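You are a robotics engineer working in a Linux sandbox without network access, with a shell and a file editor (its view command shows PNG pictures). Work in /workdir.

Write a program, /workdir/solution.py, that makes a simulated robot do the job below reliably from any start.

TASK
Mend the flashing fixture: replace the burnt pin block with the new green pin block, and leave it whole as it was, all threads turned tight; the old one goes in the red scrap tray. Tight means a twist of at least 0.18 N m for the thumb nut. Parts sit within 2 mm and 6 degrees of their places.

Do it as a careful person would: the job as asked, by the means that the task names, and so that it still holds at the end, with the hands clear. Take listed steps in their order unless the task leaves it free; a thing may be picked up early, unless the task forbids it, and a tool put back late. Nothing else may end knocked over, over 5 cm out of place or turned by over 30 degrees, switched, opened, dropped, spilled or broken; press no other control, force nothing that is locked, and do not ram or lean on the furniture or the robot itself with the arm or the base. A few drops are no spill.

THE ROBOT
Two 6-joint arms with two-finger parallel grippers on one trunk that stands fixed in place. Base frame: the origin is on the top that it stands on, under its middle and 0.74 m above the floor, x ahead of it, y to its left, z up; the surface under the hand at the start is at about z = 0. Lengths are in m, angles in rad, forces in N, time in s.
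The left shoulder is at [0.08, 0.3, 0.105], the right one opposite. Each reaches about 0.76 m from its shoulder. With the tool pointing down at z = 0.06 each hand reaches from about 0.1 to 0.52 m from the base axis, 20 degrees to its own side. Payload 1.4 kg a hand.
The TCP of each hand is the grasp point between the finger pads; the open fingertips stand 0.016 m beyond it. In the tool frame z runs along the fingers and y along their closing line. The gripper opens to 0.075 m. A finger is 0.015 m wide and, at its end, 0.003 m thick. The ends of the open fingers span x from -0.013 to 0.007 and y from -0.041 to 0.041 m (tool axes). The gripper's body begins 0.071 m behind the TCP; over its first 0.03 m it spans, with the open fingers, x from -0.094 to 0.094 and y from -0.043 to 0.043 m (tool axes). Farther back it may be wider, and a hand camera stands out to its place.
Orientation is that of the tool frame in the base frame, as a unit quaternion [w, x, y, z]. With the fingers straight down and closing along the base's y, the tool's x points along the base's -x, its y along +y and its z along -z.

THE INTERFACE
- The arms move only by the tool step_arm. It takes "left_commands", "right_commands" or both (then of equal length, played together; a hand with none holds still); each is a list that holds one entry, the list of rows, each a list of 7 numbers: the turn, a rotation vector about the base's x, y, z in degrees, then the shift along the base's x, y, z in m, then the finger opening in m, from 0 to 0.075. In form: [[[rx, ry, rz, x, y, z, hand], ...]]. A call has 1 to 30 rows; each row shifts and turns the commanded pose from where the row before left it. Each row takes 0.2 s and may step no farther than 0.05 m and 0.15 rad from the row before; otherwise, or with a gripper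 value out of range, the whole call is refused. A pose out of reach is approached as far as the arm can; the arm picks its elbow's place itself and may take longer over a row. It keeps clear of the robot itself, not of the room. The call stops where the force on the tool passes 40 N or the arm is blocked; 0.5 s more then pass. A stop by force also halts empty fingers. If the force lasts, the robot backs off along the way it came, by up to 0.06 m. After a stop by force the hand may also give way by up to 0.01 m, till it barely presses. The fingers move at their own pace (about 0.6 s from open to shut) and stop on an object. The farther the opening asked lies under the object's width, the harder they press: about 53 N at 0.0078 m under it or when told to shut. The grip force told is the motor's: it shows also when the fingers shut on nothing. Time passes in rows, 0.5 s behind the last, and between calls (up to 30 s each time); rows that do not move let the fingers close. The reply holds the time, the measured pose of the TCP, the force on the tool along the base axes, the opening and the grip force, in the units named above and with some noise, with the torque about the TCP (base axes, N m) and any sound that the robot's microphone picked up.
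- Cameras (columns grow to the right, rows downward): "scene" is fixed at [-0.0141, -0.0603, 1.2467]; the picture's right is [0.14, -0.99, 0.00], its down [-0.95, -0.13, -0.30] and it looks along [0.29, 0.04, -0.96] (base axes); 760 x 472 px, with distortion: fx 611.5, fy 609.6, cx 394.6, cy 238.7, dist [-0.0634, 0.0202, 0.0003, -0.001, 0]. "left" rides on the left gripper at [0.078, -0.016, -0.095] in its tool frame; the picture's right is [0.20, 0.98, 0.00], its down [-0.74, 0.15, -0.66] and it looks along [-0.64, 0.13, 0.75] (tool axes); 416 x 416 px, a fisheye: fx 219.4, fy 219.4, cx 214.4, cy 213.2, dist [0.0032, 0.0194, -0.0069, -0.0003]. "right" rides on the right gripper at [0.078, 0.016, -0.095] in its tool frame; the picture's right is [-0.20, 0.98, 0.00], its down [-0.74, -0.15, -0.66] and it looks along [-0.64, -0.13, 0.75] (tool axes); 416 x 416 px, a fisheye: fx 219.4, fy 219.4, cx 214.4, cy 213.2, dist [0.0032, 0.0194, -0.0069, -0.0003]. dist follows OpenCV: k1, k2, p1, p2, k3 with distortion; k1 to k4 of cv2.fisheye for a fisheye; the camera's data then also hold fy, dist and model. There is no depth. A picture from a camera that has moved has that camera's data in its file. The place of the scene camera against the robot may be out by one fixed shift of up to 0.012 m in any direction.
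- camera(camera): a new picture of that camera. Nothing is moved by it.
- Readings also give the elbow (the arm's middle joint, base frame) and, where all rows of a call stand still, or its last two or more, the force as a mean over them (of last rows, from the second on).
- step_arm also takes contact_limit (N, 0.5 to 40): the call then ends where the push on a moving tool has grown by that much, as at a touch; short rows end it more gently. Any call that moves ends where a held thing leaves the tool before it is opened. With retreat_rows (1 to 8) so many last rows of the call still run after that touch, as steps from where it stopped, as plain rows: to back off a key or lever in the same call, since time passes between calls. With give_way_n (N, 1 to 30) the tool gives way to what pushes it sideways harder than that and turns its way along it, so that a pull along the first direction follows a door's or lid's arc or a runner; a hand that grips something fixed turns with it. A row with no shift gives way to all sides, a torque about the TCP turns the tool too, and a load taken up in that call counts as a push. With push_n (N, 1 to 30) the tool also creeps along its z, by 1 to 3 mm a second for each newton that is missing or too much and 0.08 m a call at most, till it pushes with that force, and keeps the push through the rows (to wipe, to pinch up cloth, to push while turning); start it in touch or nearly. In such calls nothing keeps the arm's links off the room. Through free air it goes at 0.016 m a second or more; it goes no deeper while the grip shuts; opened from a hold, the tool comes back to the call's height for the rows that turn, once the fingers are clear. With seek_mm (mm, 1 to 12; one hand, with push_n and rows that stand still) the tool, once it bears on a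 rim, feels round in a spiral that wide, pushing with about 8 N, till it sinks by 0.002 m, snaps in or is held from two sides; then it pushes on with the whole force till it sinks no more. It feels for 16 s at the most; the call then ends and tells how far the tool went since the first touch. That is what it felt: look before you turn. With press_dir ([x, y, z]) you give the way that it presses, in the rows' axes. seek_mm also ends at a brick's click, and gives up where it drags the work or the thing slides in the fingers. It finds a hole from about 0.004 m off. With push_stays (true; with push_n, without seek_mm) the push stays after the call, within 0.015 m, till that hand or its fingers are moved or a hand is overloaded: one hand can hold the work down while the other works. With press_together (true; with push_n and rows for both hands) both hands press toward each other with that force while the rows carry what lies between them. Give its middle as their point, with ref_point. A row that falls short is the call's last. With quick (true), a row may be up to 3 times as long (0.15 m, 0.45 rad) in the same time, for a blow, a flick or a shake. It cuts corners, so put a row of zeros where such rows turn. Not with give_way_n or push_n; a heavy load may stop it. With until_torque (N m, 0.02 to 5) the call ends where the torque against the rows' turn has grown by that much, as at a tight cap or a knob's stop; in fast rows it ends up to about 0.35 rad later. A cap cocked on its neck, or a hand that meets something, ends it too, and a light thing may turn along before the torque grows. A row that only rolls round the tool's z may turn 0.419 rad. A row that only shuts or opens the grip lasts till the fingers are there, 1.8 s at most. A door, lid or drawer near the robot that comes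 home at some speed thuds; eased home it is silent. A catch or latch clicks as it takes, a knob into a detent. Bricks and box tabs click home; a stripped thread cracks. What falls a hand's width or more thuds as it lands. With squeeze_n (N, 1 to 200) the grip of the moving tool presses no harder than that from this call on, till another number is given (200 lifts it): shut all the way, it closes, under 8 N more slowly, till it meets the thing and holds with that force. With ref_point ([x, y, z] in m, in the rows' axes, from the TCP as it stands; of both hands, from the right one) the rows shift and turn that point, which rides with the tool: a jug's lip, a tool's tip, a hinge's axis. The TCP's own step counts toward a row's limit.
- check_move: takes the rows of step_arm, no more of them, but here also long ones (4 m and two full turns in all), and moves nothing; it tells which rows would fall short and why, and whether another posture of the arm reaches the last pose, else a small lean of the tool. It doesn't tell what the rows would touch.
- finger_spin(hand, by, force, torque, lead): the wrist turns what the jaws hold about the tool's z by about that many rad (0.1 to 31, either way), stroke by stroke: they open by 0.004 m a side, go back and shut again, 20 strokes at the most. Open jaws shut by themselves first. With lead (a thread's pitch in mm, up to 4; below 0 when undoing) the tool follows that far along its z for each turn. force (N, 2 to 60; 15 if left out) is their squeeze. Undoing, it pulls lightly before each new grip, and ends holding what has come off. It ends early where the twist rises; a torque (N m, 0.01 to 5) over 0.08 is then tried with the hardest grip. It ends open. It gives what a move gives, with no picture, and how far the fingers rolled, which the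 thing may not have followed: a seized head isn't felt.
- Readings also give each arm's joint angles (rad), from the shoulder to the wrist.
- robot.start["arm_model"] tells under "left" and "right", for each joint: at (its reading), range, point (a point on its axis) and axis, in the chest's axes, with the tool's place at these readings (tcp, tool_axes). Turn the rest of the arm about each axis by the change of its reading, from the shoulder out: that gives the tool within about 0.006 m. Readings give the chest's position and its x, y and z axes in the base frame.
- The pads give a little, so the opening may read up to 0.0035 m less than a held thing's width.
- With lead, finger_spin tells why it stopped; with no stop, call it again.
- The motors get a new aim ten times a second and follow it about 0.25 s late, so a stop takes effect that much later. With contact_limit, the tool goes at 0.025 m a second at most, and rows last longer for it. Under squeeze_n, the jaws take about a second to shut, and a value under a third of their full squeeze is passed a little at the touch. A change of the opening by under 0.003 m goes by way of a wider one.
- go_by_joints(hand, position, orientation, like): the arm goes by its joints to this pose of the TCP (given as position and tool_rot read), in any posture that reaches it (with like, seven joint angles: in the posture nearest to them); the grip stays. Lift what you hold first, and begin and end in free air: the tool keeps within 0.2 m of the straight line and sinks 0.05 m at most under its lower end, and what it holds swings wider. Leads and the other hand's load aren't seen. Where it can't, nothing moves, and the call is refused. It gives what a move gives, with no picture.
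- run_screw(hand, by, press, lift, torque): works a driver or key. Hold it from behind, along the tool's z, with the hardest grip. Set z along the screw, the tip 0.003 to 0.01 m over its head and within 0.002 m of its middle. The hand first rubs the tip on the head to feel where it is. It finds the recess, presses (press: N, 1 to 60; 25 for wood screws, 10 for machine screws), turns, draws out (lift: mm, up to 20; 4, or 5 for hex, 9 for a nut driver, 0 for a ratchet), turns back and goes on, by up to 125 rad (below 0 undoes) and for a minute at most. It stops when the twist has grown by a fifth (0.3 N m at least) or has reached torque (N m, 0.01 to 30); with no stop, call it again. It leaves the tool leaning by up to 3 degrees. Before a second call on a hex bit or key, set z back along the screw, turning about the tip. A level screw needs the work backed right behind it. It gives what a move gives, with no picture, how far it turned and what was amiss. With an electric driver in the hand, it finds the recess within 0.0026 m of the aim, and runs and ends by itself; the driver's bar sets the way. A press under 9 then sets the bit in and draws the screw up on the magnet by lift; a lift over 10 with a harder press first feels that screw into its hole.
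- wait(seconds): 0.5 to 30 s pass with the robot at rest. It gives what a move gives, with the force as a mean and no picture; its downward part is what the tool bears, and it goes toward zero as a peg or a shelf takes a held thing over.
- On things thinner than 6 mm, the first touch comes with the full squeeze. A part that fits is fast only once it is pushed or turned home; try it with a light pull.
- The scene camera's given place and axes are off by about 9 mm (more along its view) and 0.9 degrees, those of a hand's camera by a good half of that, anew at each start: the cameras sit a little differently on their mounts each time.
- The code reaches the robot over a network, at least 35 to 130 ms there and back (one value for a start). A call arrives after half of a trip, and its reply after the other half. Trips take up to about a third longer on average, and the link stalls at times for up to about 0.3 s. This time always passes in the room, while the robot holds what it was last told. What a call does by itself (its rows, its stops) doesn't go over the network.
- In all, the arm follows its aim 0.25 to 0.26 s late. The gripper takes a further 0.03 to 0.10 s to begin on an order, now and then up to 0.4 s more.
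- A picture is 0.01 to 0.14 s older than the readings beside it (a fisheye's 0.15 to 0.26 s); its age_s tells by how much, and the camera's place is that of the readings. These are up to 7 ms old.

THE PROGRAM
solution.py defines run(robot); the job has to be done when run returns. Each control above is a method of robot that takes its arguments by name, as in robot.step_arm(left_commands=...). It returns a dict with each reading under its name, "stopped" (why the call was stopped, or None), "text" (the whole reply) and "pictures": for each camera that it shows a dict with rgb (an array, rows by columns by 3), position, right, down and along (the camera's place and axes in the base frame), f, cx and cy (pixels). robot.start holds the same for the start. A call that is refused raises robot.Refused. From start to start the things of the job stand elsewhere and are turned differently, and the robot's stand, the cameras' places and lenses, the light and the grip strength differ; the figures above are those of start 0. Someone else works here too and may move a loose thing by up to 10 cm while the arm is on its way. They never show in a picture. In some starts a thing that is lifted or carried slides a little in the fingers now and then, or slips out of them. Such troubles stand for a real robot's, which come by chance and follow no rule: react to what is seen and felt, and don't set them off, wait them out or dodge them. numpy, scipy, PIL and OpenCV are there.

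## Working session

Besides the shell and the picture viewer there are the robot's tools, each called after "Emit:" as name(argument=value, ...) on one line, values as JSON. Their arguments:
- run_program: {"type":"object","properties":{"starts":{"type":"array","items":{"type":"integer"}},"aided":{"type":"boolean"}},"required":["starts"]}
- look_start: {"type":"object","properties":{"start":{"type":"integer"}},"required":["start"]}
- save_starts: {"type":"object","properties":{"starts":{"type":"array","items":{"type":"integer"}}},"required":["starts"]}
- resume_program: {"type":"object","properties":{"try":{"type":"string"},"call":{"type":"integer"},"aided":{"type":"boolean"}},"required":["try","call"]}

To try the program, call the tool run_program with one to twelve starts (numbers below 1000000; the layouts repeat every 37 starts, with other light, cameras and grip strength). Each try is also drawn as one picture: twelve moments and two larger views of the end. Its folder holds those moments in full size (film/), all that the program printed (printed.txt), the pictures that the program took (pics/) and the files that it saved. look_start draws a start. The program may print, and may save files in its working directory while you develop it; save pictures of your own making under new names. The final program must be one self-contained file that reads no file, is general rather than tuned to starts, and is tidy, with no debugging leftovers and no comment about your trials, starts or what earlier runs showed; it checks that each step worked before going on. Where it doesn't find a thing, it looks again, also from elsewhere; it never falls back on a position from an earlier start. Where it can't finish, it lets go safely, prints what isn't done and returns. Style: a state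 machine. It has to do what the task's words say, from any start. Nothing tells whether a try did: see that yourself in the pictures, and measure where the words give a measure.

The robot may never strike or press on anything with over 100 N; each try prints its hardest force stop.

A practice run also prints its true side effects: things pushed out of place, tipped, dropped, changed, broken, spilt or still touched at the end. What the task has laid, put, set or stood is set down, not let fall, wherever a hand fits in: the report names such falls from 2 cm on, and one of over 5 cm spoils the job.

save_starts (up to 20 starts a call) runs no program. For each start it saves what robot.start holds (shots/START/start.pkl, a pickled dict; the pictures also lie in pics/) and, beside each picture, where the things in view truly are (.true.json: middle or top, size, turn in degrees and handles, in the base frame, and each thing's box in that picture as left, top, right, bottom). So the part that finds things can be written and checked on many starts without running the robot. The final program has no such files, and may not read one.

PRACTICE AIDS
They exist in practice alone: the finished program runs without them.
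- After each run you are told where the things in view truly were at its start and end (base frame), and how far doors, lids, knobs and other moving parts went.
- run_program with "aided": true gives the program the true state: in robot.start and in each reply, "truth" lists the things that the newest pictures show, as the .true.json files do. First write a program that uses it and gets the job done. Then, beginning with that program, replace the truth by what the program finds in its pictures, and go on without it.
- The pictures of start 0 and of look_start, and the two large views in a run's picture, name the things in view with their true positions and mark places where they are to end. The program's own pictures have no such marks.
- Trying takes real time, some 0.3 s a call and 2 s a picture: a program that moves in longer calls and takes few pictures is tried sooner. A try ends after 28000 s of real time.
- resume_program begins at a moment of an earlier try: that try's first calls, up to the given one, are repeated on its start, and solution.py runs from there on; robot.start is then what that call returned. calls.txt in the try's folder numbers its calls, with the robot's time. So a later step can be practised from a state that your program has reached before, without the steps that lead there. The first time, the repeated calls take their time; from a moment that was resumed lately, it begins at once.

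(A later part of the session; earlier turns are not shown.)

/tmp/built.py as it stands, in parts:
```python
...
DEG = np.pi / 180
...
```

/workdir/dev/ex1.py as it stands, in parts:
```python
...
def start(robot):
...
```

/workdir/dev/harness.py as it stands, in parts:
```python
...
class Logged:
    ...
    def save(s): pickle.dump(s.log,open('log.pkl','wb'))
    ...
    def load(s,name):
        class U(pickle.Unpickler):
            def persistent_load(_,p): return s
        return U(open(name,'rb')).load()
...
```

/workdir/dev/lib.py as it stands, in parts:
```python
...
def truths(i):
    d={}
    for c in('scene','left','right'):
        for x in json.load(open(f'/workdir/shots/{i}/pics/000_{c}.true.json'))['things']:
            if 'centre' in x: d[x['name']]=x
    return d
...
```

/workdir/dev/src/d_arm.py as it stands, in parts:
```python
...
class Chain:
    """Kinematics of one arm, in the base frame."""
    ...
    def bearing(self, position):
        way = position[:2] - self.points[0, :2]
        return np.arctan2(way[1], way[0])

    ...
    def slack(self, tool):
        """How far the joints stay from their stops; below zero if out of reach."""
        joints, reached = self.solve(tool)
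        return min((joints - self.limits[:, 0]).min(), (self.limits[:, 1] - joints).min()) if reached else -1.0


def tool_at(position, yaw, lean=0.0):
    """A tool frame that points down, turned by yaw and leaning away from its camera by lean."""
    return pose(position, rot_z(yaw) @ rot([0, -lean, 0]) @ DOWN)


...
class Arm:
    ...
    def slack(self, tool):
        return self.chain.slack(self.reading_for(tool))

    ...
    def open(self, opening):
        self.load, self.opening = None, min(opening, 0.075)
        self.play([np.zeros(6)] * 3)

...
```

```bash
cd /workdir; cat dev/src/e_bench.py; cat dev/lib.py dev/harness.py; cat pp.sh; cat solution.py
```

```text
# ---------------------------------------------------------------- the bench

class Thing:
    """Something on the bench, and its frame as last seen."""

    def __init__(self, name, shape, period):
        self.name, self.shape = name, shape
        self.period = period * DEG  # the turn after which it looks the same
        self.frame, self.seated = None, False
        self.points = shape_points(shape)
        self.size = np.ptp(self.points, axis=0)


class Part(Thing):
    """A piece of the fixture.

    seat is its foot in the fixture's frame, entry the foot's height where it first meets the fixture.
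    The fingertips go to grip, where it measures width, with the tool turned by one of turns and
    leaning by one of leans. ledge is a level under the grip that the fingertips can feel for.
    """

    def __init__(self, name, shape, period, seat, entry, grip, width, turns, leans=(0,), ledge=None, squeeze=40):
        super().__init__(name, shape, period)
        self.seat, self.entry, self.width, self.ledge, self.squeeze = pose(seat), entry, width, ledge, squeeze
        self.grips = [tool_at(grip + UP * FINGER_NEAR * abs(lean) * DEG, turn * DEG, lean * DEG)
                      @ pose(-UP * FINGER_REACH) for turn in turns for lean in leans]
        self.opening = width + (0.02 if name != "reference board" else 0.008)
        self.spot = None  # a place on the mat that is kept free for it


class Nut(Part):
    """A thumb nut; its seat is where the thread begins."""

    HOME = 0.059

    def __init__(self, name, y):
        super().__init__(name, NUT, 0, (0, y, 0.065), STUD_TOP, (0, 0, 0.003), 0.0256, range(0, 360, 30))
        self.tight = True


class Bench:
    """What lies where. The fixture as the scene camera sees it anchors all frames."""

    LABEL = np.array([[x, y, 0.015] for x in (-0.0175, -0.0165) for y in np.linspace(-0.0155, -0.0095, 7)])

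    def __init__(self):
        block = dict(seat=(0, 0, 0.018), entry=0.023, grip=(0, 0, 0.007), width=0.042,
                     turns=(0, 90, 180, 270), leans=(0, -10, 10, -20, 20))
        self.old = Part("burnt pin block", OLD_BLOCK, 90, **block)
        self.new = Part("green pin block", NEW_BLOCK, 90, **block)
        self.plate = Part("nest plate", PLATE, 180, (0, 0, 0.034), STUD_TOP, (0, 0, 0.0008), 0.05,
                          (90, 270), (0, -6, 6), ledge=0.0)
        self.board = Part("reference board", BOARD, 360, (0, 0, 0.037), 0.04, (-0.003, 0, 0.0037), 0.023,
                          (90, 270), (0, -4, 4), ledge=0.003, squeeze=20)
        self.bridge = Part("red bridge", BRIDGE, 180, (0, 0, 0.04), STUD_TOP, (0, 0, 0.008), 0.022,
                           (90, 270), (0, -8, 8))
        self.nuts = [Nut("left thumb nut", STUD_Y), Nut("right thumb nut", -STUD_Y)]
        self.tray = Thing("scrap tray", TRAY, 90)
        self.stack = [self.plate, self.board, self.bridge, *self.nuts]  # over the pin block, from the bottom up
        self.fixture = None
        self.bare = np.zeros(BENCH_CELLS.shape[:2], bool)

    def seat_of(self, part):
        return self.fixture @ part.seat

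    def things(self, *but):
        """All that is known to lie about, as (shape, frame)."""
        return [(BASE, self.fixture)] + [(thing.shape, thing.frame) for thing in (self.old, self.new, self.tray, *self.stack)
                                         if thing.frame is not None and thing not in but]

    def landmarks(self):
        return [part for part in (self.plate, self.bridge) if part.seated]

    def find_fixture(self, picture):
        """Place the assembled fixture; tells whether it was found."""
        heights = {part: Nut.HOME if part in self.nuts else part.seat[2, 3] for part in (self.old, *self.stack)}
        places = {part: flat_pose(*part.seat[:2, 3], z) for part, z in heights.items()}
        parts = [(BASE, np.eye(4))] + [(part.shape, places[part]) for part in (self.plate, self.bridge, *self.nuts)]
        found = [search(picture, flat_pose(*middle[:2]), parts, 0.024, np.arange(-9, 10, 3) * DEG, grain=0.003)
                 for middle in blobs(picture, "red", 0.055, 8e-4, 6e-3)]
        score, frame = max(found, key=lambda x: x[0], default=(0, None))
        if score < 0.45:
            return False
        fit = Fit(picture, lambda step: inv(picture.camera) @ moved(frame, step),
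                  spread(5, 5, 0.01, 0.01, 0.01, 3), parts, reaches=(3, 2, 2))
        self.fixture = levelled(moved(frame, fit.step), 0)
        for part, place in places.items():
            part.frame, part.seated = self.fixture @ place, True
        return True

    def fit(self, picture, thing, frame, prior, carried=()):
        """The thing's frame near this one, or None if the picture does not show it there."""
        parts, others = [(thing.shape, np.eye(4))], self.things(thing) + list(carried)

        def attempt(start):
            return Fit(picture, lambda step: inv(picture.camera) @ moved(frame, step), prior, parts,
                       [(shape, inv(start) @ at) for shape, at in others], gap(start, frame))

        fit = attempt(frame)
        if fit.quality < 0.8:
            yaws = np.arange(-9, 10, 3) * DEG if thing.period else [0]
            fit = max(fit, attempt(search(picture, frame, parts, 0.012, yaws, others)[1]), key=lambda f: f.quality)
        return moved(frame, fit.step) if fit.quality >= 0.6 and fit.count >= 20 else None

    def discover(self, picture, thing, carried=()):
        """Where on the mat the thing seems to lie, or None."""
        parts, others = [(thing.shape, np.eye(4))], self.things(thing) + list(carried)
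        area, hue = thing.size[0] * thing.size[1], thing.shape[-1 if thing is not self.board else 1].hue or thing.shape[0].hue
        grain = 0.002 if area < 0.0015 else 0.003
        yaws = np.arange(-thing.period / 2, thing.period / 2 - 1e-6, 1.6 * grain / norm(thing.size[:2] / 2)) if thing.period else [0]
        last = 0.0 if thing.frame is None else yaw_of(thing.frame)
        least = 4e-5 if thing is self.board else 0.2 * area
        found = [search(picture, flat_pose(*middle[:2], 0, last), parts, 0.012 + 0.12 * thing.size.max(), yaws, others, grain)
                 for middle in blobs(picture, hue, 0.7 * thing.points[:, 2].max(), least, 3 * area, others)
                 if middle[0] < self.fixture[0, 3] + 0.16]
        score, frame = max(found, key=lambda x: x[0], default=(0, None))
        return frame if score > 0.35 else None

    def by_label(self, picture, frame):
        """The green block's frame turned so that its label lies as the burnt one's does; None if unclear."""
        frames = [frame @ flat_pose(0, 0, 0, k * np.pi / 2) for k in range(4)]
        pixels = picture.where(np.array([apply(turned, self.LABEL) for turned in frames]))
        colours = sample(picture.image, pixels).mean(1)
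        whiteness = np.where(picture.sees(pixels).all(1), colours[:, 0] / (colours[:, 1] + 0.05), np.nan)
        if np.isnan(whiteness).sum() > 1:
            return None
        *_, second, best = np.sort(whiteness[~np.isnan(whiteness)])
        return frames[np.nanargmax(whiteness)] if best > second + 0.12 else None

    def note_mat(self, picture, carried=()):
        seen, bare = bare_cells(picture, self.things() + list(carried))
        self.bare[seen] = bare[seen]

    def room(self, part):
        """For each cell, how far it lies from all that is in the part's way."""
        taken = self.things(part) + [(other.shape, other.spot) for other in self.stack
                                     if other.spot is not None and other is not part]
        free = cv2.morphologyEx(self.bare.astype(np.uint8), cv2.MORPH_CLOSE, np.ones((2, 2)))
        for shape, frame in taken:
            corners = (apply(frame, shape_points(shape)) - BENCH_CELLS[0, 0])[:, 1::-1] / CELL
            cv2.fillConvexPoly(free, cv2.convexHull(np.round(corners).astype(np.int32)), 0)
        free[BENCH_CELLS[..., 0] < 0.1] = 0
        return cv2.distanceTransform(free, cv2.DIST_L2, 5) * CELL

    @staticmethod
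    def room_at(room, part, places, yaw):
        """The least room round the part at each of these places."""
        points = places[:, None] + apply(flat_pose(0, 0, 0, yaw), part.points[::3])
        return sample(room, (points - BENCH_CELLS[0, 0])[..., 1::-1] / CELL).min(1)

    def free_spots(self, part):
        """Frames on bare mat with room for the part and the fingers, the handiest first."""
        room, places = self.room(part), BENCH_CELLS[::7, ::7].reshape(-1, 3)
        places = places[norm(places - self.fixture[:3, 3]) < 0.27]
        spots = []
        for turn in np.arange(-180, 180, 30) * DEG:
            yaw = yaw_of(self.fixture) + turn
            margin = self.room_at(room, part, places, yaw)
            cost = (norm(places - self.fixture[:3, 3]) + 8 * np.maximum(0.026 - margin, 0) + 0.015 * abs(turn)
                    + 0.5 * np.maximum(places[:, 0] - self.fixture[0, 3], 0))
            spots += [(cost[k], *places[k, :2], yaw) for k in np.flatnonzero(margin > 0.014)]
        return [flat_pose(x, y, 0, yaw) for _, x, y, yaw in sorted(spots)]

    def overreach(self, points):
        """How far the points go into the space behind the mat, where the card leans."""
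        return max(0.0, (points[:, 0] - self.fixture[0, 3] - 0.12 - 0.7 * points[:, 2]).max())


import glob,pickle,sys,time,json
from PIL import Image
SRC=''.join(open(f).read() for f in sorted(glob.glob('/workdir/dev/src/*.py')))
open('/tmp/built.py','w').write(SRC)
exec(compile(SRC,'/tmp/built.py','exec'))
np.set_printoptions(precision=2,suppress=True,linewidth=200)
def draw(pic,fits,S=2):
    im=cv2.resize(pic.rgb,None,fx=S,fy=S,interpolation=cv2.INTER_CUBIC)
    for f in fits:
        if hasattr(f,'pixels'):
            for p,g in zip(f.pixels,f.met): cv2.circle(im,tuple(np.round((p+.5)*S-.5).astype(int).tolist()),1,(0,255,0) if g else (255,0,255),-1)
    return im
def truths(i):
    d={}
    for c in('scene','left','right'):
        for x in json.load(open(f'/workdir/shots/{i}/pics/000_{c}.true.json'))['things']:
            if 'centre' in x: d[x['name']]=x
    return d
def topview(pic,frame,half,z,res=.0001):
    """base +x up, base +y left"""
    t=np.arange(half,-half,-res); g=np.stack(np.meshgrid(t,t,[z],indexing='ij'),-1)[:,:,0]
    px=pic.where(apply(frame,g)).astype(np.float32)
    im=cv2.remap(pic.rgb,px[...,0],px[...,1],cv2.INTER_CUBIC)
    return im
def grid(im,half,step=.005):
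    im=im.copy(); n=len(im)
    for v in np.arange(-20,21)*step:
        k=int(round((half-v)/(2*half)*n))
        if 0<=k<n: im[k,::6]=im[::6,k]=(255,0,0) if abs(v)<1e-9 else (0,255,255)
    return im
def sheet(ims,cols,out='/workdir/v/a.png'):
    h=max(i.shape[0] for i in ims); w=max(i.shape[1] for i in ims); W=np.zeros((h*((len(ims)+cols-1)//cols),w*cols,3),np.uint8)
    for k,i in enumerate(ims): W[h*(k//cols):h*(k//cols)+i.shape[0],w*(k%cols):w*(k%cols)+i.shape[1]]=i
    Image.fromarray(W).save(out)
"""Development wrapper: logs every call, and can replay a log."""
import pickle,os
class Logged:
    def __init__(s,robot):
        s.robot=robot; s.start=robot.start; s.Refused=robot.Refused; s.log=[('start',{},robot.start)]
    def __getattr__(s,name):
        if name.startswith('__'): raise AttributeError(name)
        def f(**k):
            r=getattr(s.robot,name)(**k); s.log.append((name,k,r)); return r
        return f
    def save(s): pickle.dump(s.log,open('log.pkl','wb'))
    def truth(s,name):
        for e in s.log[::-1]:
            t=e[-1].get('truth')
            if t:
                t=[x for x in (t['things'] if isinstance(t,dict) else t) if x['name']==name and 'centre' in x]
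                if t: return t
    def dump(s,obj,name):
        class P(pickle.Pickler):
            def persistent_id(_,o): return 'robot' if o is s else None
        with open(name,'wb') as f: P(f).dump(obj)
    def load(s,name):
        class U(pickle.Unpickler):
            def persistent_load(_,p): return s
        return U(open(name,'rb')).load()
class Replay:
    """Plays a log back, whatever is asked."""
    class Refused(Exception): pass
    def __init__(s,path): s.log=pickle.load(open(path,'rb')); s.start=s.log[0][2]; s.i=0
    def __getattr__(s,name):
        if name.startswith('__'): raise AttributeError(name)
        def f(**k):
            s.i+=1; assert s.log[s.i][0]==name,(s.i,name,s.log[s.i][0]); return s.log[s.i][2]
        return f
#!/bin/bash
cat $(ls -d /workdir/runs/* | tail -1)/printed.txt
import sys; sys.path.insert(0,'/workdir/dev')
import ex2 as ex
def run(robot):
    r=ex.Logged(robot)
    try: ex.go(r)
    finally: r.save()
```

View /workdir/start0/pics/000_scene.png

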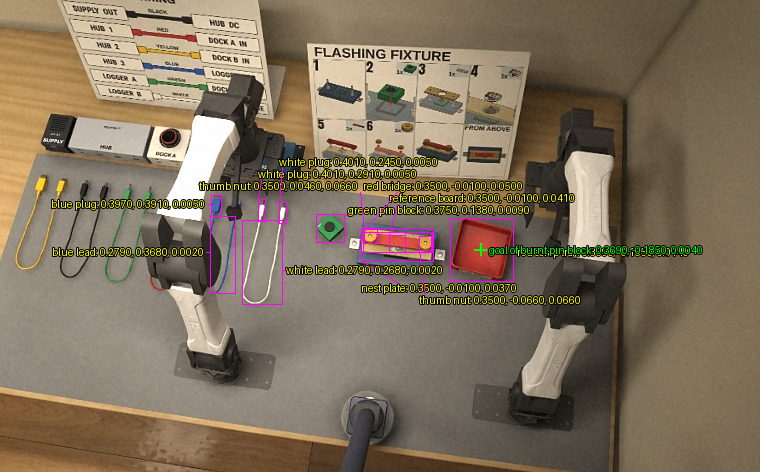

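```bash
cd /workdir; cat dev/ex2.py; cat dev/m2.py | head -40; ls runs runs/012* | head -40; cat shots/0/pics/000_scene.true.json | head -c 3500
```

```text
from ex1 import *
def go(robot):
    link,arms,F=robot.load('/workdir/runs/007_start1/state.pkl')
    R,L=arms['right'],arms['left']; R.aim=R.reading(); R.opening=0
    on=['base','plate','bridge','nut+']
    def bear(a): f=a.take_bearings(a.look(),fixture(F,*on),least=.45); return f
    def tr(n): print(n,[(x['centre'],x['yaw'],x['tilt']) for x in robot.truth(n) or []])
    def P(x,y,z,yaw): return tool_at(apply(F,[x,y,z]),yaw*DEG+yaw_of(F))
    def up(a,z=.12): T=a.tool(); a.move(a.reachable(raised(T,z-T[2,3])),pace=.006)
    def put(a,x,y,z,yaw,op):
        a.move(a.reachable(P(x,y,.115,yaw)),P(x,y,z+.008,yaw)); bear(a); print(a.move(P(x,y,z-.008,yaw),pace=.003,contact_limit=4)); show(a,'put'); a.grip(op); a.move(P(x,y,.07,yaw)); bear(a); up(a)
    def pick(a,x,y,z,yaw,op,sq=20):
        a.opening=op; a.move(a.reachable(P(x,y,.115,yaw))); bear(a)
        for h in(z+.02,z): T=P(x,y,h,yaw); a.move(T); bear(a); a.settle(T)
        a.grip(0,squeeze_n=sq); bear(a); show(a,'pick')
    up(R); put(R,-.10,-.12,.021,45,.045); tr('thumb nut'); R.move(R.home)
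    L.opening=.045; n=apply(F,[0,.056,0]); b=L.chain.bearing(n); z=.080
    L.move(L.reachable(tool_at(n+UP*.12,b-60*DEG))); bear(L); on.remove('nut+')
    for k in range(8):
        T=tool_at(n+UP*z,b-60*DEG); L.opening=.045; L.move(T); bear(L); L.settle(T)
        r=link.call('finger_spin',hand='left',by=-9,force=20,lead=-1.0); print(r['text'].split('1.0]]')[1].replace('\n',' | ')); bear(L); show(L); L.aim=L.reading(); z+=.001
        if L.read('opening')<.03: break
    L.opening=0; up(L); put(L,-.10,.17,.021,-45,.045); tr('thumb nut')
    on[:]=['base','plate']
    pick(L,0,0,.066,-90,.045); up(L); bear(L); tr('red bridge'); put(L,.085,0,.026,-90,.045); tr('red bridge')
    L.move(L.reachable(P(-.02,0,.1,-90))); bear(L);L.move(L.reachable(P(0,0,.08,-60))); bear(L)
    robot.dump((link,arms,F),'state1.pkl'); print('calls',len(robot.log)-1)
    pick(L,0,0,.059,-90,.05); up(L,.07); bear(L); tr('reference board'); up(L,.1); put(L,-.10,.11,.022,-90,.05); tr('reference board')
    L.move(L.reachable(P(0,0,.08,-60))); bear(L)
    on[:]=['base']
    pick(L,0,0,.051,-90,.07); up(L,.11); bear(L); tr('nest plate'); put(L,-.10,-.01,.019,-90,.07); tr('nest plate')
    for p in((0,0,.10,-90),(0,0,.07,-90),(0,0,.07,0),(0,.03,.09,-130),(0,0,.1,40)):
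        L.move(L.reachable(P(*p))); bear(L)
    robot.dump((link,arms,F),'state2.pkl'); print('calls',len(robot.log)-1); print(robot.truth('burnt pin block'))
from lib import *
F,P=pickle.load(open('p12.pkl','rb'))
off=F[:3,3]-[.3,.04,0]
SH={'nest plate':(PLATE,.003),'red bridge':(BRIDGE,.0095),'thumb nut':(NUT,.007),'reference board':(BOARD,.004),'burnt pin block':(OLD_BLOCK,.0095),'green pin block':(NEW_BLOCK,.0095),'red scrap tray':(TRAY,.014)}
def things(p):
    t=p.truth; t=t['things'] if isinstance(t,dict) else t
    return [(x['name'],SH[x['name']][0],flat_pose(*(np.array(x['centre'])+off-UP*SH[x['name']][1]),(x['yaw']+90)*DEG)) for x in t if x['name'] in SH and 'centre' in x]
ims=[]
for n in map(int,sys.argv[1:]):
    p=P[n]; p.maps={}; th=[('base',BASE,F)]+things(p); fits=[]; o=[]
    for k,(name,sh,fr) in enumerate(th):
        f=Fit(p,lambda x:inv(p.camera)@moved(fr,x),spread(2,2,1,.5,.5,3),[(sh,fr)],[(s,g) for j,(_,s,g) in enumerate(th) if j!=k]) if 0 else Fit(p,lambda x:inv(p.camera)@moved(fr,x),spread(2,2,1,.5,.5,3),[(sh,np.eye(4))],[(s,inv(fr)@g) for j,(_,s,g) in enumerate(th) if j!=k])
        if f.count: fits.append(f); o.append(f"{name[-6:]} {f.quality:.2f}/{f.count} {(f.step[:3]*1000).round(1)} {f.step[5]/DEG:.1f}")
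    print(n,' | '.join(o)); ims.append(draw(p,fits,2)[:640,60:860])
sheet(ims,2)
runs:
003_start0
004_start1
004_start2
005_start18
006_start1
007_start1
008_start1
009_start1
010_start1
011_start1
012_start1

runs/012_start1:
calls.txt
film
film.png
log.pkl
pics
printed.txt
solution.py
state1.pkl
state2.pkl
{"time_s": 0.0, "things": [{"name": "green pin block", "centre": [0.375, 0.138, 0.009], "size": [0.042, 0.042, 0.019], "yaw": 143.0, "tilt": 0, "foot_top_z": [0.0, 0.019], "box": [316, 214, 344, 242]}, {"name": "nest plate", "centre": [0.35, -0.01, 0.037], "size": [0.144, 0.05, 0.006], "yaw": -90.0, "tilt": 0, "foot_top_z": [0.034, 0.04], "box": [361, 228, 433, 261]}, {"name": "reference board", "centre": [0.35, -0.01, 0.041], "size": [0.035, 0.035, 0.008], "yaw": -90.0, "tilt": 0, "foot_top_z": [0.037, 0.045], "box": [389, 235, 405, 252]}, {"name": "red bridge", "centre": [0.35, -0.01, 0.05], "size": [0.14, 0.022, 0.019], "yaw": -90.0, "tilt": 0, "foot_top_z": [0.04, 0.059], "box": [363, 232, 432, 252]}, {"name": "thumb nut", "centre": [0.35, 0.046, 0.066], "size": [0.026, 0.026, 0.014], "yaw": -90.0, "tilt": 0, "foot_top_z": [0.059, 0.073], "box": [364, 229, 377, 243]}, {"name": "thumb nut", "centre": [0.35, -0.066, 0.066], "size": [0.026, 0.026, 0.014], "yaw": -90.0, "tilt": 0, "foot_top_z": [0.059, 0.073], "box": [419, 236, 431, 250]}, {"name": "red scrap tray", "top": [0.369, -0.185, 0.004], "size": [0.104, 0.104], "yaw": -98.0}, {"name": "white plug", "centre": [0.401, 0.291, 0.005], "size": [0.011, 0.01, 0.041], "yaw": -90.0, "tilt": 90, "foot_top_z": [0.0, 0.01], "box": [258, 199, 265, 221]}, {"name": "blue plug", "centre": [0.398, 0.345, 0.005], "size": [0.013, 0.009, 0.032], "yaw": -90.0, "tilt": 90, "foot_top_z": [0.0, 0.009]}, {"name": "white plug", "centre":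 [0.401, 0.245, 0.005], "size": [0.011, 0.01, 0.041], "yaw": -90.0, "tilt": 90, "foot_top_z": [0.0, 0.01], "box": [279, 202, 286, 223]}, {"name": "blue plug", "centre": [0.397, 0.391, 0.005], "size": [0.017, 0.01, 0.039], "yaw": -90.0, "tilt": 90, "foot_top_z": [0.0, 0.01], "box": [211, 195, 221, 216]}, {"name": "red scrap tray", "centre": [0.369, -0.185, 0.014], "size": [0.11, 0.11, 0.028], "yaw": -98.0, "tilt": 0, "foot_top_z": [0.0, 0.028], "box": [450, 218, 513, 281]}, {"name": "white lead", "centre": [0.279, 0.268, 0.002], "corners": [[0.202, 0.288, 0.002], [0.203, 0.248, 0.002], [0.374, 0.245, 0.005], [0.374, 0.291, 0.005]], "top_z": 0.005, "box": [242, 220, 282, 304]}, {"name": "blue lead", "centre": [0.279, 0.368, 0.002], "corners": [[0.205, 0.386, 0.002], [0.205, 0.35, 0.002], [0.375, 0.345, 0.005], [0.371, 0.391, 0.005]], "top_z": 0.005, "box": [210, 216, 235, 293]}, {"name": "red plug", "centre": [0.398, 0.445, 0.005], "size": [0.013, 0.009, 0.032], "yaw": -90.0, "tilt": 90, "foot_top_z": [0.0, 0.009]}, {"name": "red plug", "centre": [0.397, 0.491, 0.005], "size": [0.017, 0.01, 0.039], "yaw": -90.0, "tilt": 90, "foot_top_z": [0.0, 0.01]}]}
```

```bash
cd /workdir; ls runs/012_start1/pics | tr '\n' ' ' | head -c 1500; echo; cat mont.py crop.py; python3 - <<'E'
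from PIL import Image
im=Image.open('start0/pics/000_scene.png').crop((300,40,540,185)).resize((1440,870),Image.LANCZOS); im.save('v/card.png')
E
```

```text
076_right.json 076_right.png 079_right.json 079_right.png 083_right.json 083_right.png 088_left.json 088_left.png 090_left.json 090_left.png 098_left.json 098_left.png 100_left.json 100_left.png 108_left.json 108_left.png 110_left.json 110_left.png 115_left.json 115_left.png 117_left.json 117_left.png 122_left.json 122_left.png 124_left.json 124_left.png 129_left.json 129_left.png 131_left.json 131_left.png 138_left.json 138_left.png 140_left.json 140_left.png 145_left.json 145_left.png 147_left.json 147_left.png 153_left.json 153_left.png 156_left.json 156_left.png 160_left.json 160_left.png 163_left.json 163_left.png 165_left.json 165_left.png 172_left.json 172_left.png 175_left.json 175_left.png 177_left.json 177_left.png 179_left.json 179_left.png 183_left.json 183_left.png 186_left.json 186_left.png 189_left.json 189_left.png 191_left.json 191_left.png 193_left.json 193_left.png 200_left.json 200_left.png 207_left.json 207_left.png 209_left.json 209_left.png 212_left.json 212_left.png 216_left.json 216_left.png 219_left.json 219_left.png 221_left.json 221_left.png 223_left.json 223_left.png 230_left.json 230_left.png 237_left.json 237_left.png 239_left.json 239_left.png 241_left.json 241_left.png 245_left.json 245_left.png 248_left.json 248_left.png 250_left.json 250_left.png 252_left.json 252_left.png 254_left.json 254_left.png 256_left.json 256_left.png 
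import sys
from PIL import Image, ImageDraw
o=sys.argv[1]; nc=int(sys.argv[2]); s=float(sys.argv[3]); fs=sys.argv[4:]
ims=[Image.open(f).convert('RGB') for f in fs]
ims=[i.resize((int(i.width*s),int(i.height*s)),Image.LANCZOS) for i in ims]
w=max(i.width for i in ims);h=max(i.height for i in ims)
W=Image.new('RGB',(w*nc,h*((len(ims)+nc-1)//nc)))
for k,(i,f) in enumerate(zip(ims,fs)):
    ImageDraw.Draw(i).text((2,2),f.split('/')[-1],fill=(255,255,0))
    W.paste(i,((k%nc)*w,(k//nc)*h))
W.save(o)
import sys
from PIL import Image
p=sys.argv[1]; l,t,r,b=map(int,sys.argv[2:6]); s=float(sys.argv[6]); o=sys.argv[7]
im=Image.open(p).crop((l,t,r,b)); im=im.resize((int(im.width*s),int(im.height*s)),Image.LANCZOS); im.save(o)
```

View /workdir/v/card.png

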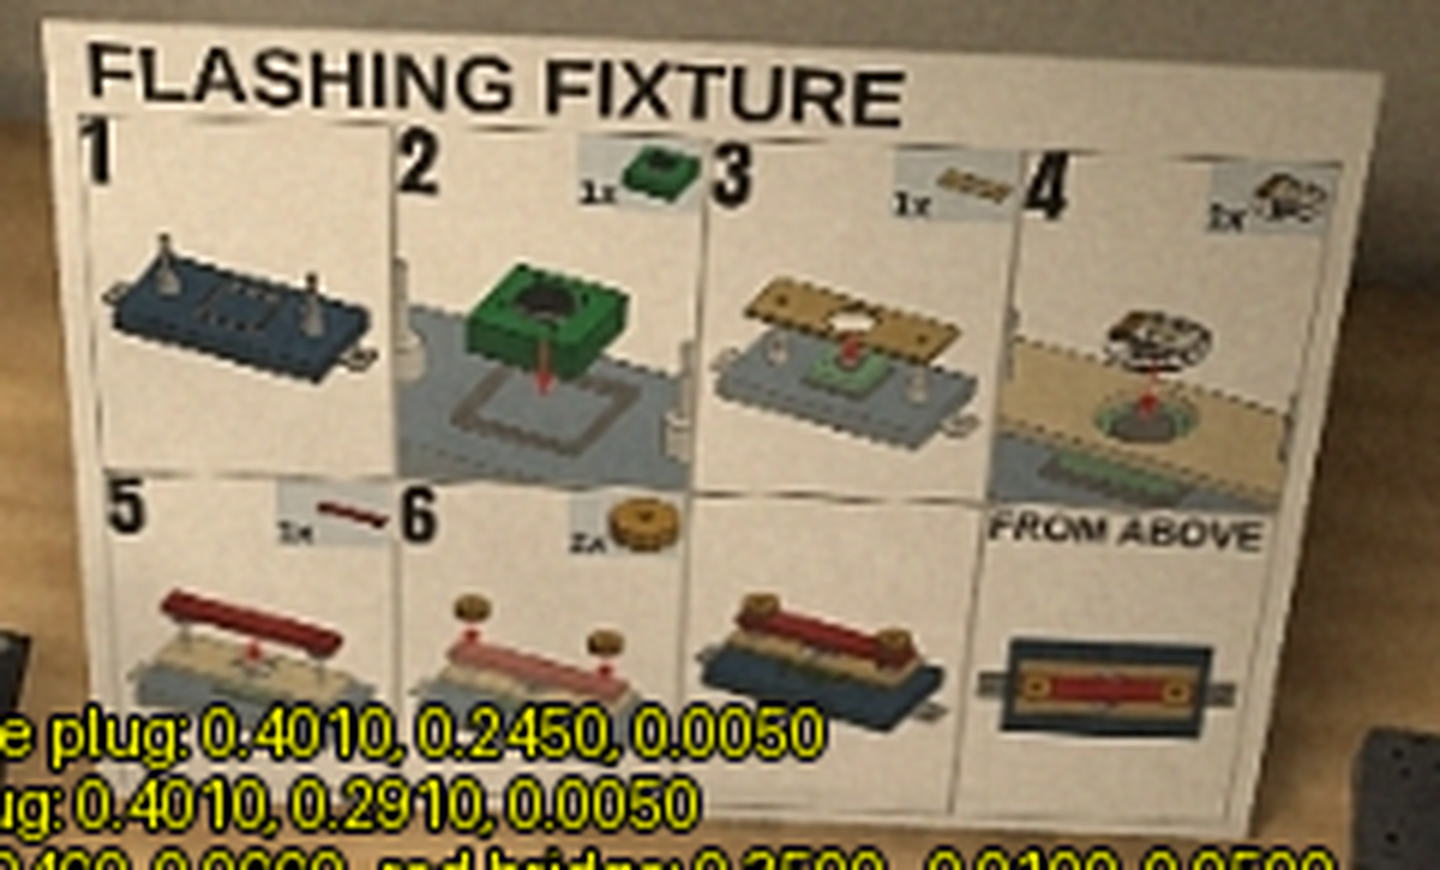

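```bash
cd /workdir; P=runs/012_start1/pics; python3 mont.py v/a.png 4 1 $P/079_right.png $P/138_left.png $P/165_left.png $P/179_left.png $P/186_left.png $P/216_left.png $P/221_left.png $P/223_left.png $P/245_left.png $P/250_left.png $P/252_left.png $P/256_left.png
```

```text
(no output)
```

View /workdir/v/a.png

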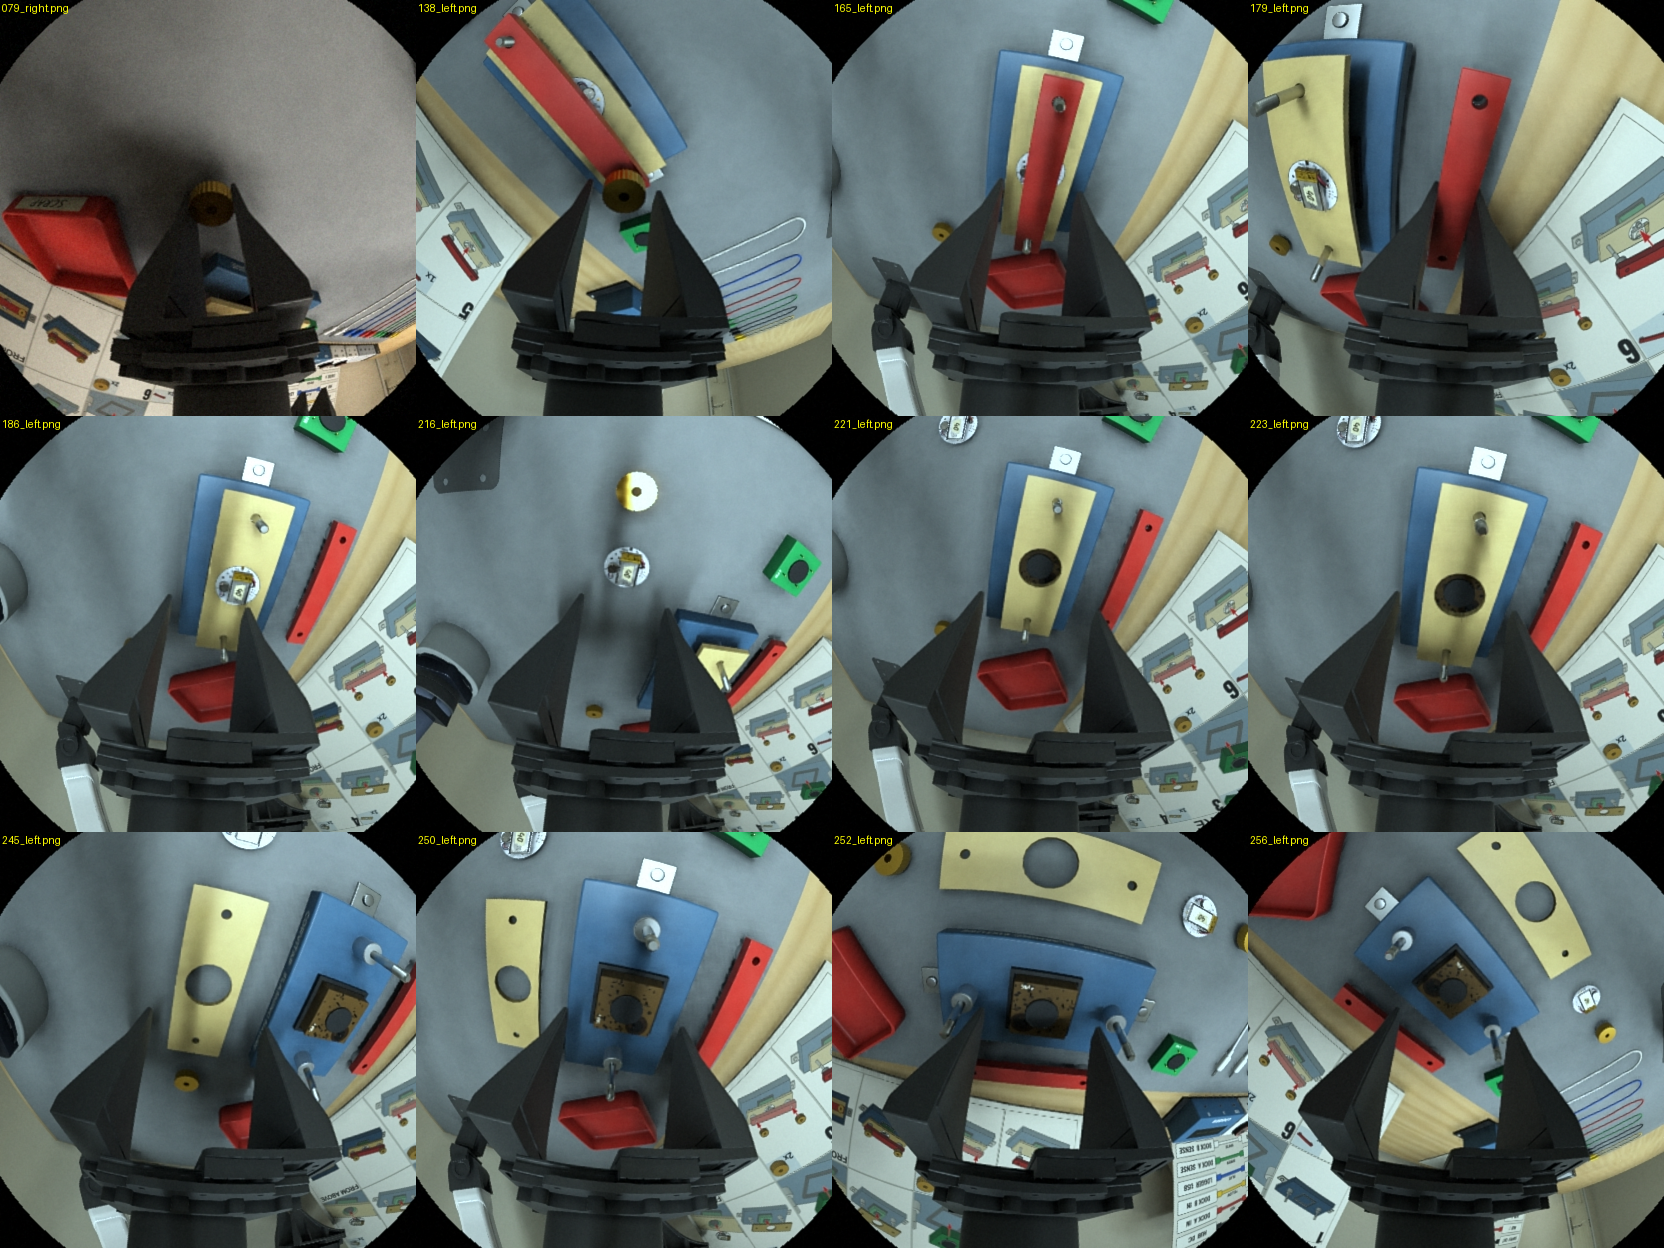

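```bash
cd /workdir/dev; cat > r2.py <<'E'
from lib import *
st=pickle.load(open('../shots/0/start.pkl','rb'))
ch={h:Chain(st,h) for h in('left','right')}
print(ch['left'].limits/DEG)
for name,p in (('nut',(.35,-.004,.079)),('nut',(.35,-.004,.092)),('nut',(.35,-.016,.079)),('nut',(.35,.046,.079)),('blk',(.35,.04,.042)),('blk',(.35,-.01,.042)),('pl',(.35,-.01,.093))):
  for h in ch:
    b=ch[h].bearing(np.array(p)); t=time.time()
    print(name,p,h,round(b/DEG),[round(ch[h].slack(tool_at(p,b+y*DEG))/DEG) for y in range(-120,121,15)],round((time.time()-t)/17*1000,1))
for r in ('007','009','010','012'):
    log=pickle.load(open(glob.glob(f'../runs/{r}*')[0]+'/log.pkl','rb')); last=None
    for n,k,rep in log:
        if n=='finger_spin':
            h=k['hand']; print(r,k,'j6',round(last[h+'_joint angles'][-1]/DEG),round(last[h+'_joint angles'][-2]/DEG),'->',[round(x/DEG) for x in rep[h+'_joint angles'][-2:]],rep.get('strokes'),rep.get('fingers rolled'),(np.array(rep[h+'_position'])-last[h+'_position'])*1000,round(rep['time_s']-last['time_s']),rep['stopped'])
        if 'time_s' in rep and 'left_position' in rep: last=rep
E
python3 r2.py
```

```text
[[-148.  173.]
 [ -88.  118.]
 [   2.  175.]
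 [ -88.   88.]
 [   2.  178.]
 [-118.  118.]]
nut (0.35, -0.004, 0.079) left -46 [3, 14, 12, 11, 9, 7, 5, 4, 4, 4, 5, 7, 9, 11, 12, 14, 3] 0.9
nut (0.35, -0.004, 0.079) right 46 [4, 15, 13, 12, 10, 8, 7, 6, 5, 6, 7, 8, 10, 12, 13, 15, 4] 0.9
nut (0.35, -0.004, 0.092) left -46 [3, 11, 9, 7, 5, 3, 2, 0, 0, 0, 2, 3, 5, 7, 9, 11, 3] 0.9
nut (0.35, -0.004, 0.092) right 46 [4, 12, 10, 8, 7, 5, 3, 2, 2, 2, 3, 5, 7, 9, 10, 12, 4] 0.8
nut (0.35, -0.016, 0.079) left -47 [3, 13, 11, 9, 7, 4, 3, 1, 1, 1, 3, 4, 7, 9, 11, 13, 3] 0.9
nut (0.35, -0.016, 0.079) right 44 [4, 16, 14, 13, 11, 10, 8, 8, 7, 8, 8, 10, 11, 13, 14, 16, 4] 0.9
nut (0.35, 0.046, 0.079) left -41 [4, 18, 17, 16, 14, 13, 12, 11, 11, 11, 12, 13, 14, 16, 17, 18, 4] 0.7
nut (0.35, 0.046, 0.079) right 50 [3, 9, 6, 3, 0, -4, -57, -57, -57, -57, -57, -4, 0, 3, 6, 9, 3] 2.3
blk (0.35, 0.04, 0.042) left -42 [4, 19, 24, 23, 22, 20, 19, 19, 19, 19, 19, 20, 22, 23, 24, 19, 4] 0.9
blk (0.35, 0.04, 0.042) right 50 [3, 18, 16, 14, 11, 9, 7, 5, 4, 5, 7, 9, 11, 14, 16, 18, 3] 0.9
blk (0.35, -0.01, 0.042) left -47 [3, 19, 20, 18, 16, 14, 13, 12, 12, 12, 13, 14, 16, 18, 20, 19, 3] 0.9
blk (0.35, -0.01, 0.042) right 45 [4, 19, 22, 20, 19, 17, 16, 15, 15, 15, 16, 17, 19, 20, 22, 19, 4] 0.9
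pl (0.35, -0.01, 0.093) left -47 [3, 10, 8, 6, 4, 2, 0, -2, -2, -2, 0, 2, 4, 6, 8, 10, 3] 0.9
pl (0.35, -0.01, 0.093) right 45 [4, 12, 11, 9, 7, 5, 4, 3, 3, 3, 4, 5, 7, 9, 11, 12, 4] 0.8
007 {'hand': 'right', 'by': -25, 'force': 20, 'lead': -1.0} j6 3 88 -> [87, -78] 6 -14.312 [-1.3  3.6  2.6] 67 it has come off its thread and is still held
009 {'hand': 'right', 'by': 25, 'force': 20, 'lead': 1.0, 'torque': 0.3} j6 3 89 -> [89, 81] 7 17.453 [ 2.9  2.3 11.6] 64 None
009 {'hand': 'right', 'by': 25, 'force': 20, 'lead': 1.0, 'torque': 0.3} j6 81 89 -> [89, -86] 0 0.0 [3.9 4.6 1.4] 21 the grip shut on nothing
012 {'hand': 'left', 'by': -9, 'force': 20, 'lead': -1.0} j6 -53 90 -> [90, 84] 4 -9.006 [0.6 2.3 2.3] 42 None
012 {'hand': 'left', 'by': -9, 'force': 20, 'lead': -1.0} j6 -54 89 -> [89, 80] 4 -9.006 [2.2 4.2 3. ] 40 None
012 {'hand': 'left', 'by': -9, 'force': 20, 'lead': -1.0} j6 -54 89 -> [89, 80] 4 -9.006 [2.8 1.8 2.6] 40 None
012 {'hand': 'left', 'by': -9, 'force': 20, 'lead': -1.0} j6 -54 89 -> [90, 78] 4 -9.006 [2.5 1.4 2.6] 40 None
012 {'hand': 'left', 'by': -9, 'force': 20, 'lead': -1.0} j6 -54 89 -> [89, 78] 4 -9.006 [2.9 1.7 2.8] 41 None
012 {'hand': 'left', 'by': -9, 'force': 20, 'lead': -1.0} j6 -54 89 -> [89, 78] 4 -9.006 [3.  2.3 4.7] 42 None
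012 {'hand': 'left', 'by': -9, 'force': 20, 'lead': -1.0} j6 -54 89 -> [90, 80] 4 -9.006 [1.9 1.2 6.4] 42 None
012 {'hand': 'left', 'by': -9, 'force': 20, 'lead': -1.0} j6 -54 89 -> [89, 78] 4 -9.006 [3.9 1.9 4.4] 40 None
```

```bash
cd /workdir/dev; cat > r3.py <<'E'
from lib import *
for i in range(27):
    t=truths(i); F=np.array(t['nest plate']['centre']); g=t.get('green pin block'); tr=t.get('red scrap tray')
    print(i,F[:2],t['nest plate']['yaw'],t.get('reference board',{}).get('yaw'),'green',g and ((np.array(g['centre'])-F)[:2]*1000).round(),g and g['yaw'],'tray',tr and ((np.array(tr['centre'])-F)[:2]*1000).round(),tr and tr['yaw'])
E
python3 r3.py; cat ../runs/012_start1/calls.txt | sed -n '1,5p;200,215p' | cut -c1-220
```

```text
0 [ 0.35 -0.01] -90.0 -90.0 green [ 25. 148.] 143.0 tray [  19. -175.] -98.0
1 [0.3  0.04] -90.0 -90.0 green [ 43. 154.] -99.0 tray [  20. -196.] -59.0
2 [ 0.3  -0.01] -90.0 -90.0 green [99. 67.] -17.0 tray None None
3 [0.3  0.04] -90.0 -90.0 green [-54. 165.] -117.0 tray [ -10. -233.] -74.0
4 [ 0.35 -0.06] -90.0 -90.0 green [ 30. 146.] 32.0 tray [  22. -217.] -99.0
5 [0.3  0.04] -90.0 -90.0 green [ 27. 164.] 120.0 tray [  90. -197.] -98.0
6 [0.35 0.04] -90.0 -90.0 green [-165.  132.] 36.0 tray [ -66. -176.] -117.0
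7 [ 0.3  -0.01] -90.0 -90.0 green [ -85. -184.] -18.0 tray [  98. -181.] -74.0
8 [0.3  0.04] -90.0 -90.0 green [ 69. 173.] -72.0 tray [ -55. -203.] -106.0
9 [0.35 0.04] -90.0 -90.0 green [-65. 155.] -172.0 tray [ -81. -195.] -57.0
10 [0.3  0.04] -90.0 -90.0 green [100. -15.] 149.0 tray [ -28. -182.] -122.0
11 [0.35 0.04] -90.0 -90.0 green [101. 138.] -25.0 tray [  21. -233.] -53.0
12 [ 0.35 -0.01] -90.0 -90.0 green [ 98. 186.] -19.0 tray [ -15. -186.] -83.0
13 [0.35 0.04] -90.0 -90.0 green [-101.  171.] -135.0 tray [ -52. -216.] -59.0
14 [0.3  0.04] -90.0 -90.0 green [ 67. -95.] 164.0 tray [ -42. -198.] -100.0
15 [ 0.35 -0.01] -90.0 -90.0 green [-16. 162.] -129.0 tray [  24. -172.] -89.0
16 [ 0.3  -0.06] -90.0 -90.0 green [  8. 173.] 103.0 tray [ -10. -173.] -91.0
17 [0.3  0.04] -90.0 -90.0 green [-127.  187.] 19.0 tray [  21. -206.] -120.0
18 [ 0.35 -0.01] -90.0 -90.0 green [ 22. 159.] 109.0 tray [  60. -182.] -74.0
19 [0.3  0.04] -90.0 -90.0 green [-146.   50.] -65.0 tray [  12. -207.] -90.0
20 [0.35 0.04] -90.0 -90.0 green [  8. 172.] -161.0 tray [  86. -208.] -118.0
21 [ 0.3  -0.01] -90.0 -90.0 green [120. -98.] 40.0 tray [  45. -231.] -90.0
22 [0.3  0.04] -90.0 -90.0 green [ 61. 134.] 103.0 tray [ -12. -213.] -86.0
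23 [0.3  0.04] -90.0 -90.0 green [85.  5.] 153.0 tray [ -13. -207.] -121.0
24 [ 0.35 -0.06] -90.0 -90.0 green [-90. -93.] 73.0 tray [  25. -227.] -81.0
25 [0.3  0.04] -90.0 -90.0 green [ 49. 152.] -41.0 tray [   2. -182.] -74.0
26 [0.35 0.04] -90.0 -90.0 green [ 39. 183.] -6.0 tray [   2. -197.] -124.0
1 2.9 s step_arm
2 2.9 s camera
3 4.8 s step_arm
4 4.8 s camera
5 8.1 s step_arm
200 848.5 s step_arm
201 849.3 s step_arm
202 850.0 s step_arm
203 851.0 s step_arm
204 851.0 s camera
205 851.9 s step_arm
206 852.6 s step_arm
207 853.4 s step_arm
208 854.1 s step_arm
209 857.2 s step_arm
210 857.2 s camera
211 860.1 s step_arm
212 860.1 s camera
213 862.8 s step_arm
214 862.9 s camera
215 864.8 s step_arm
```

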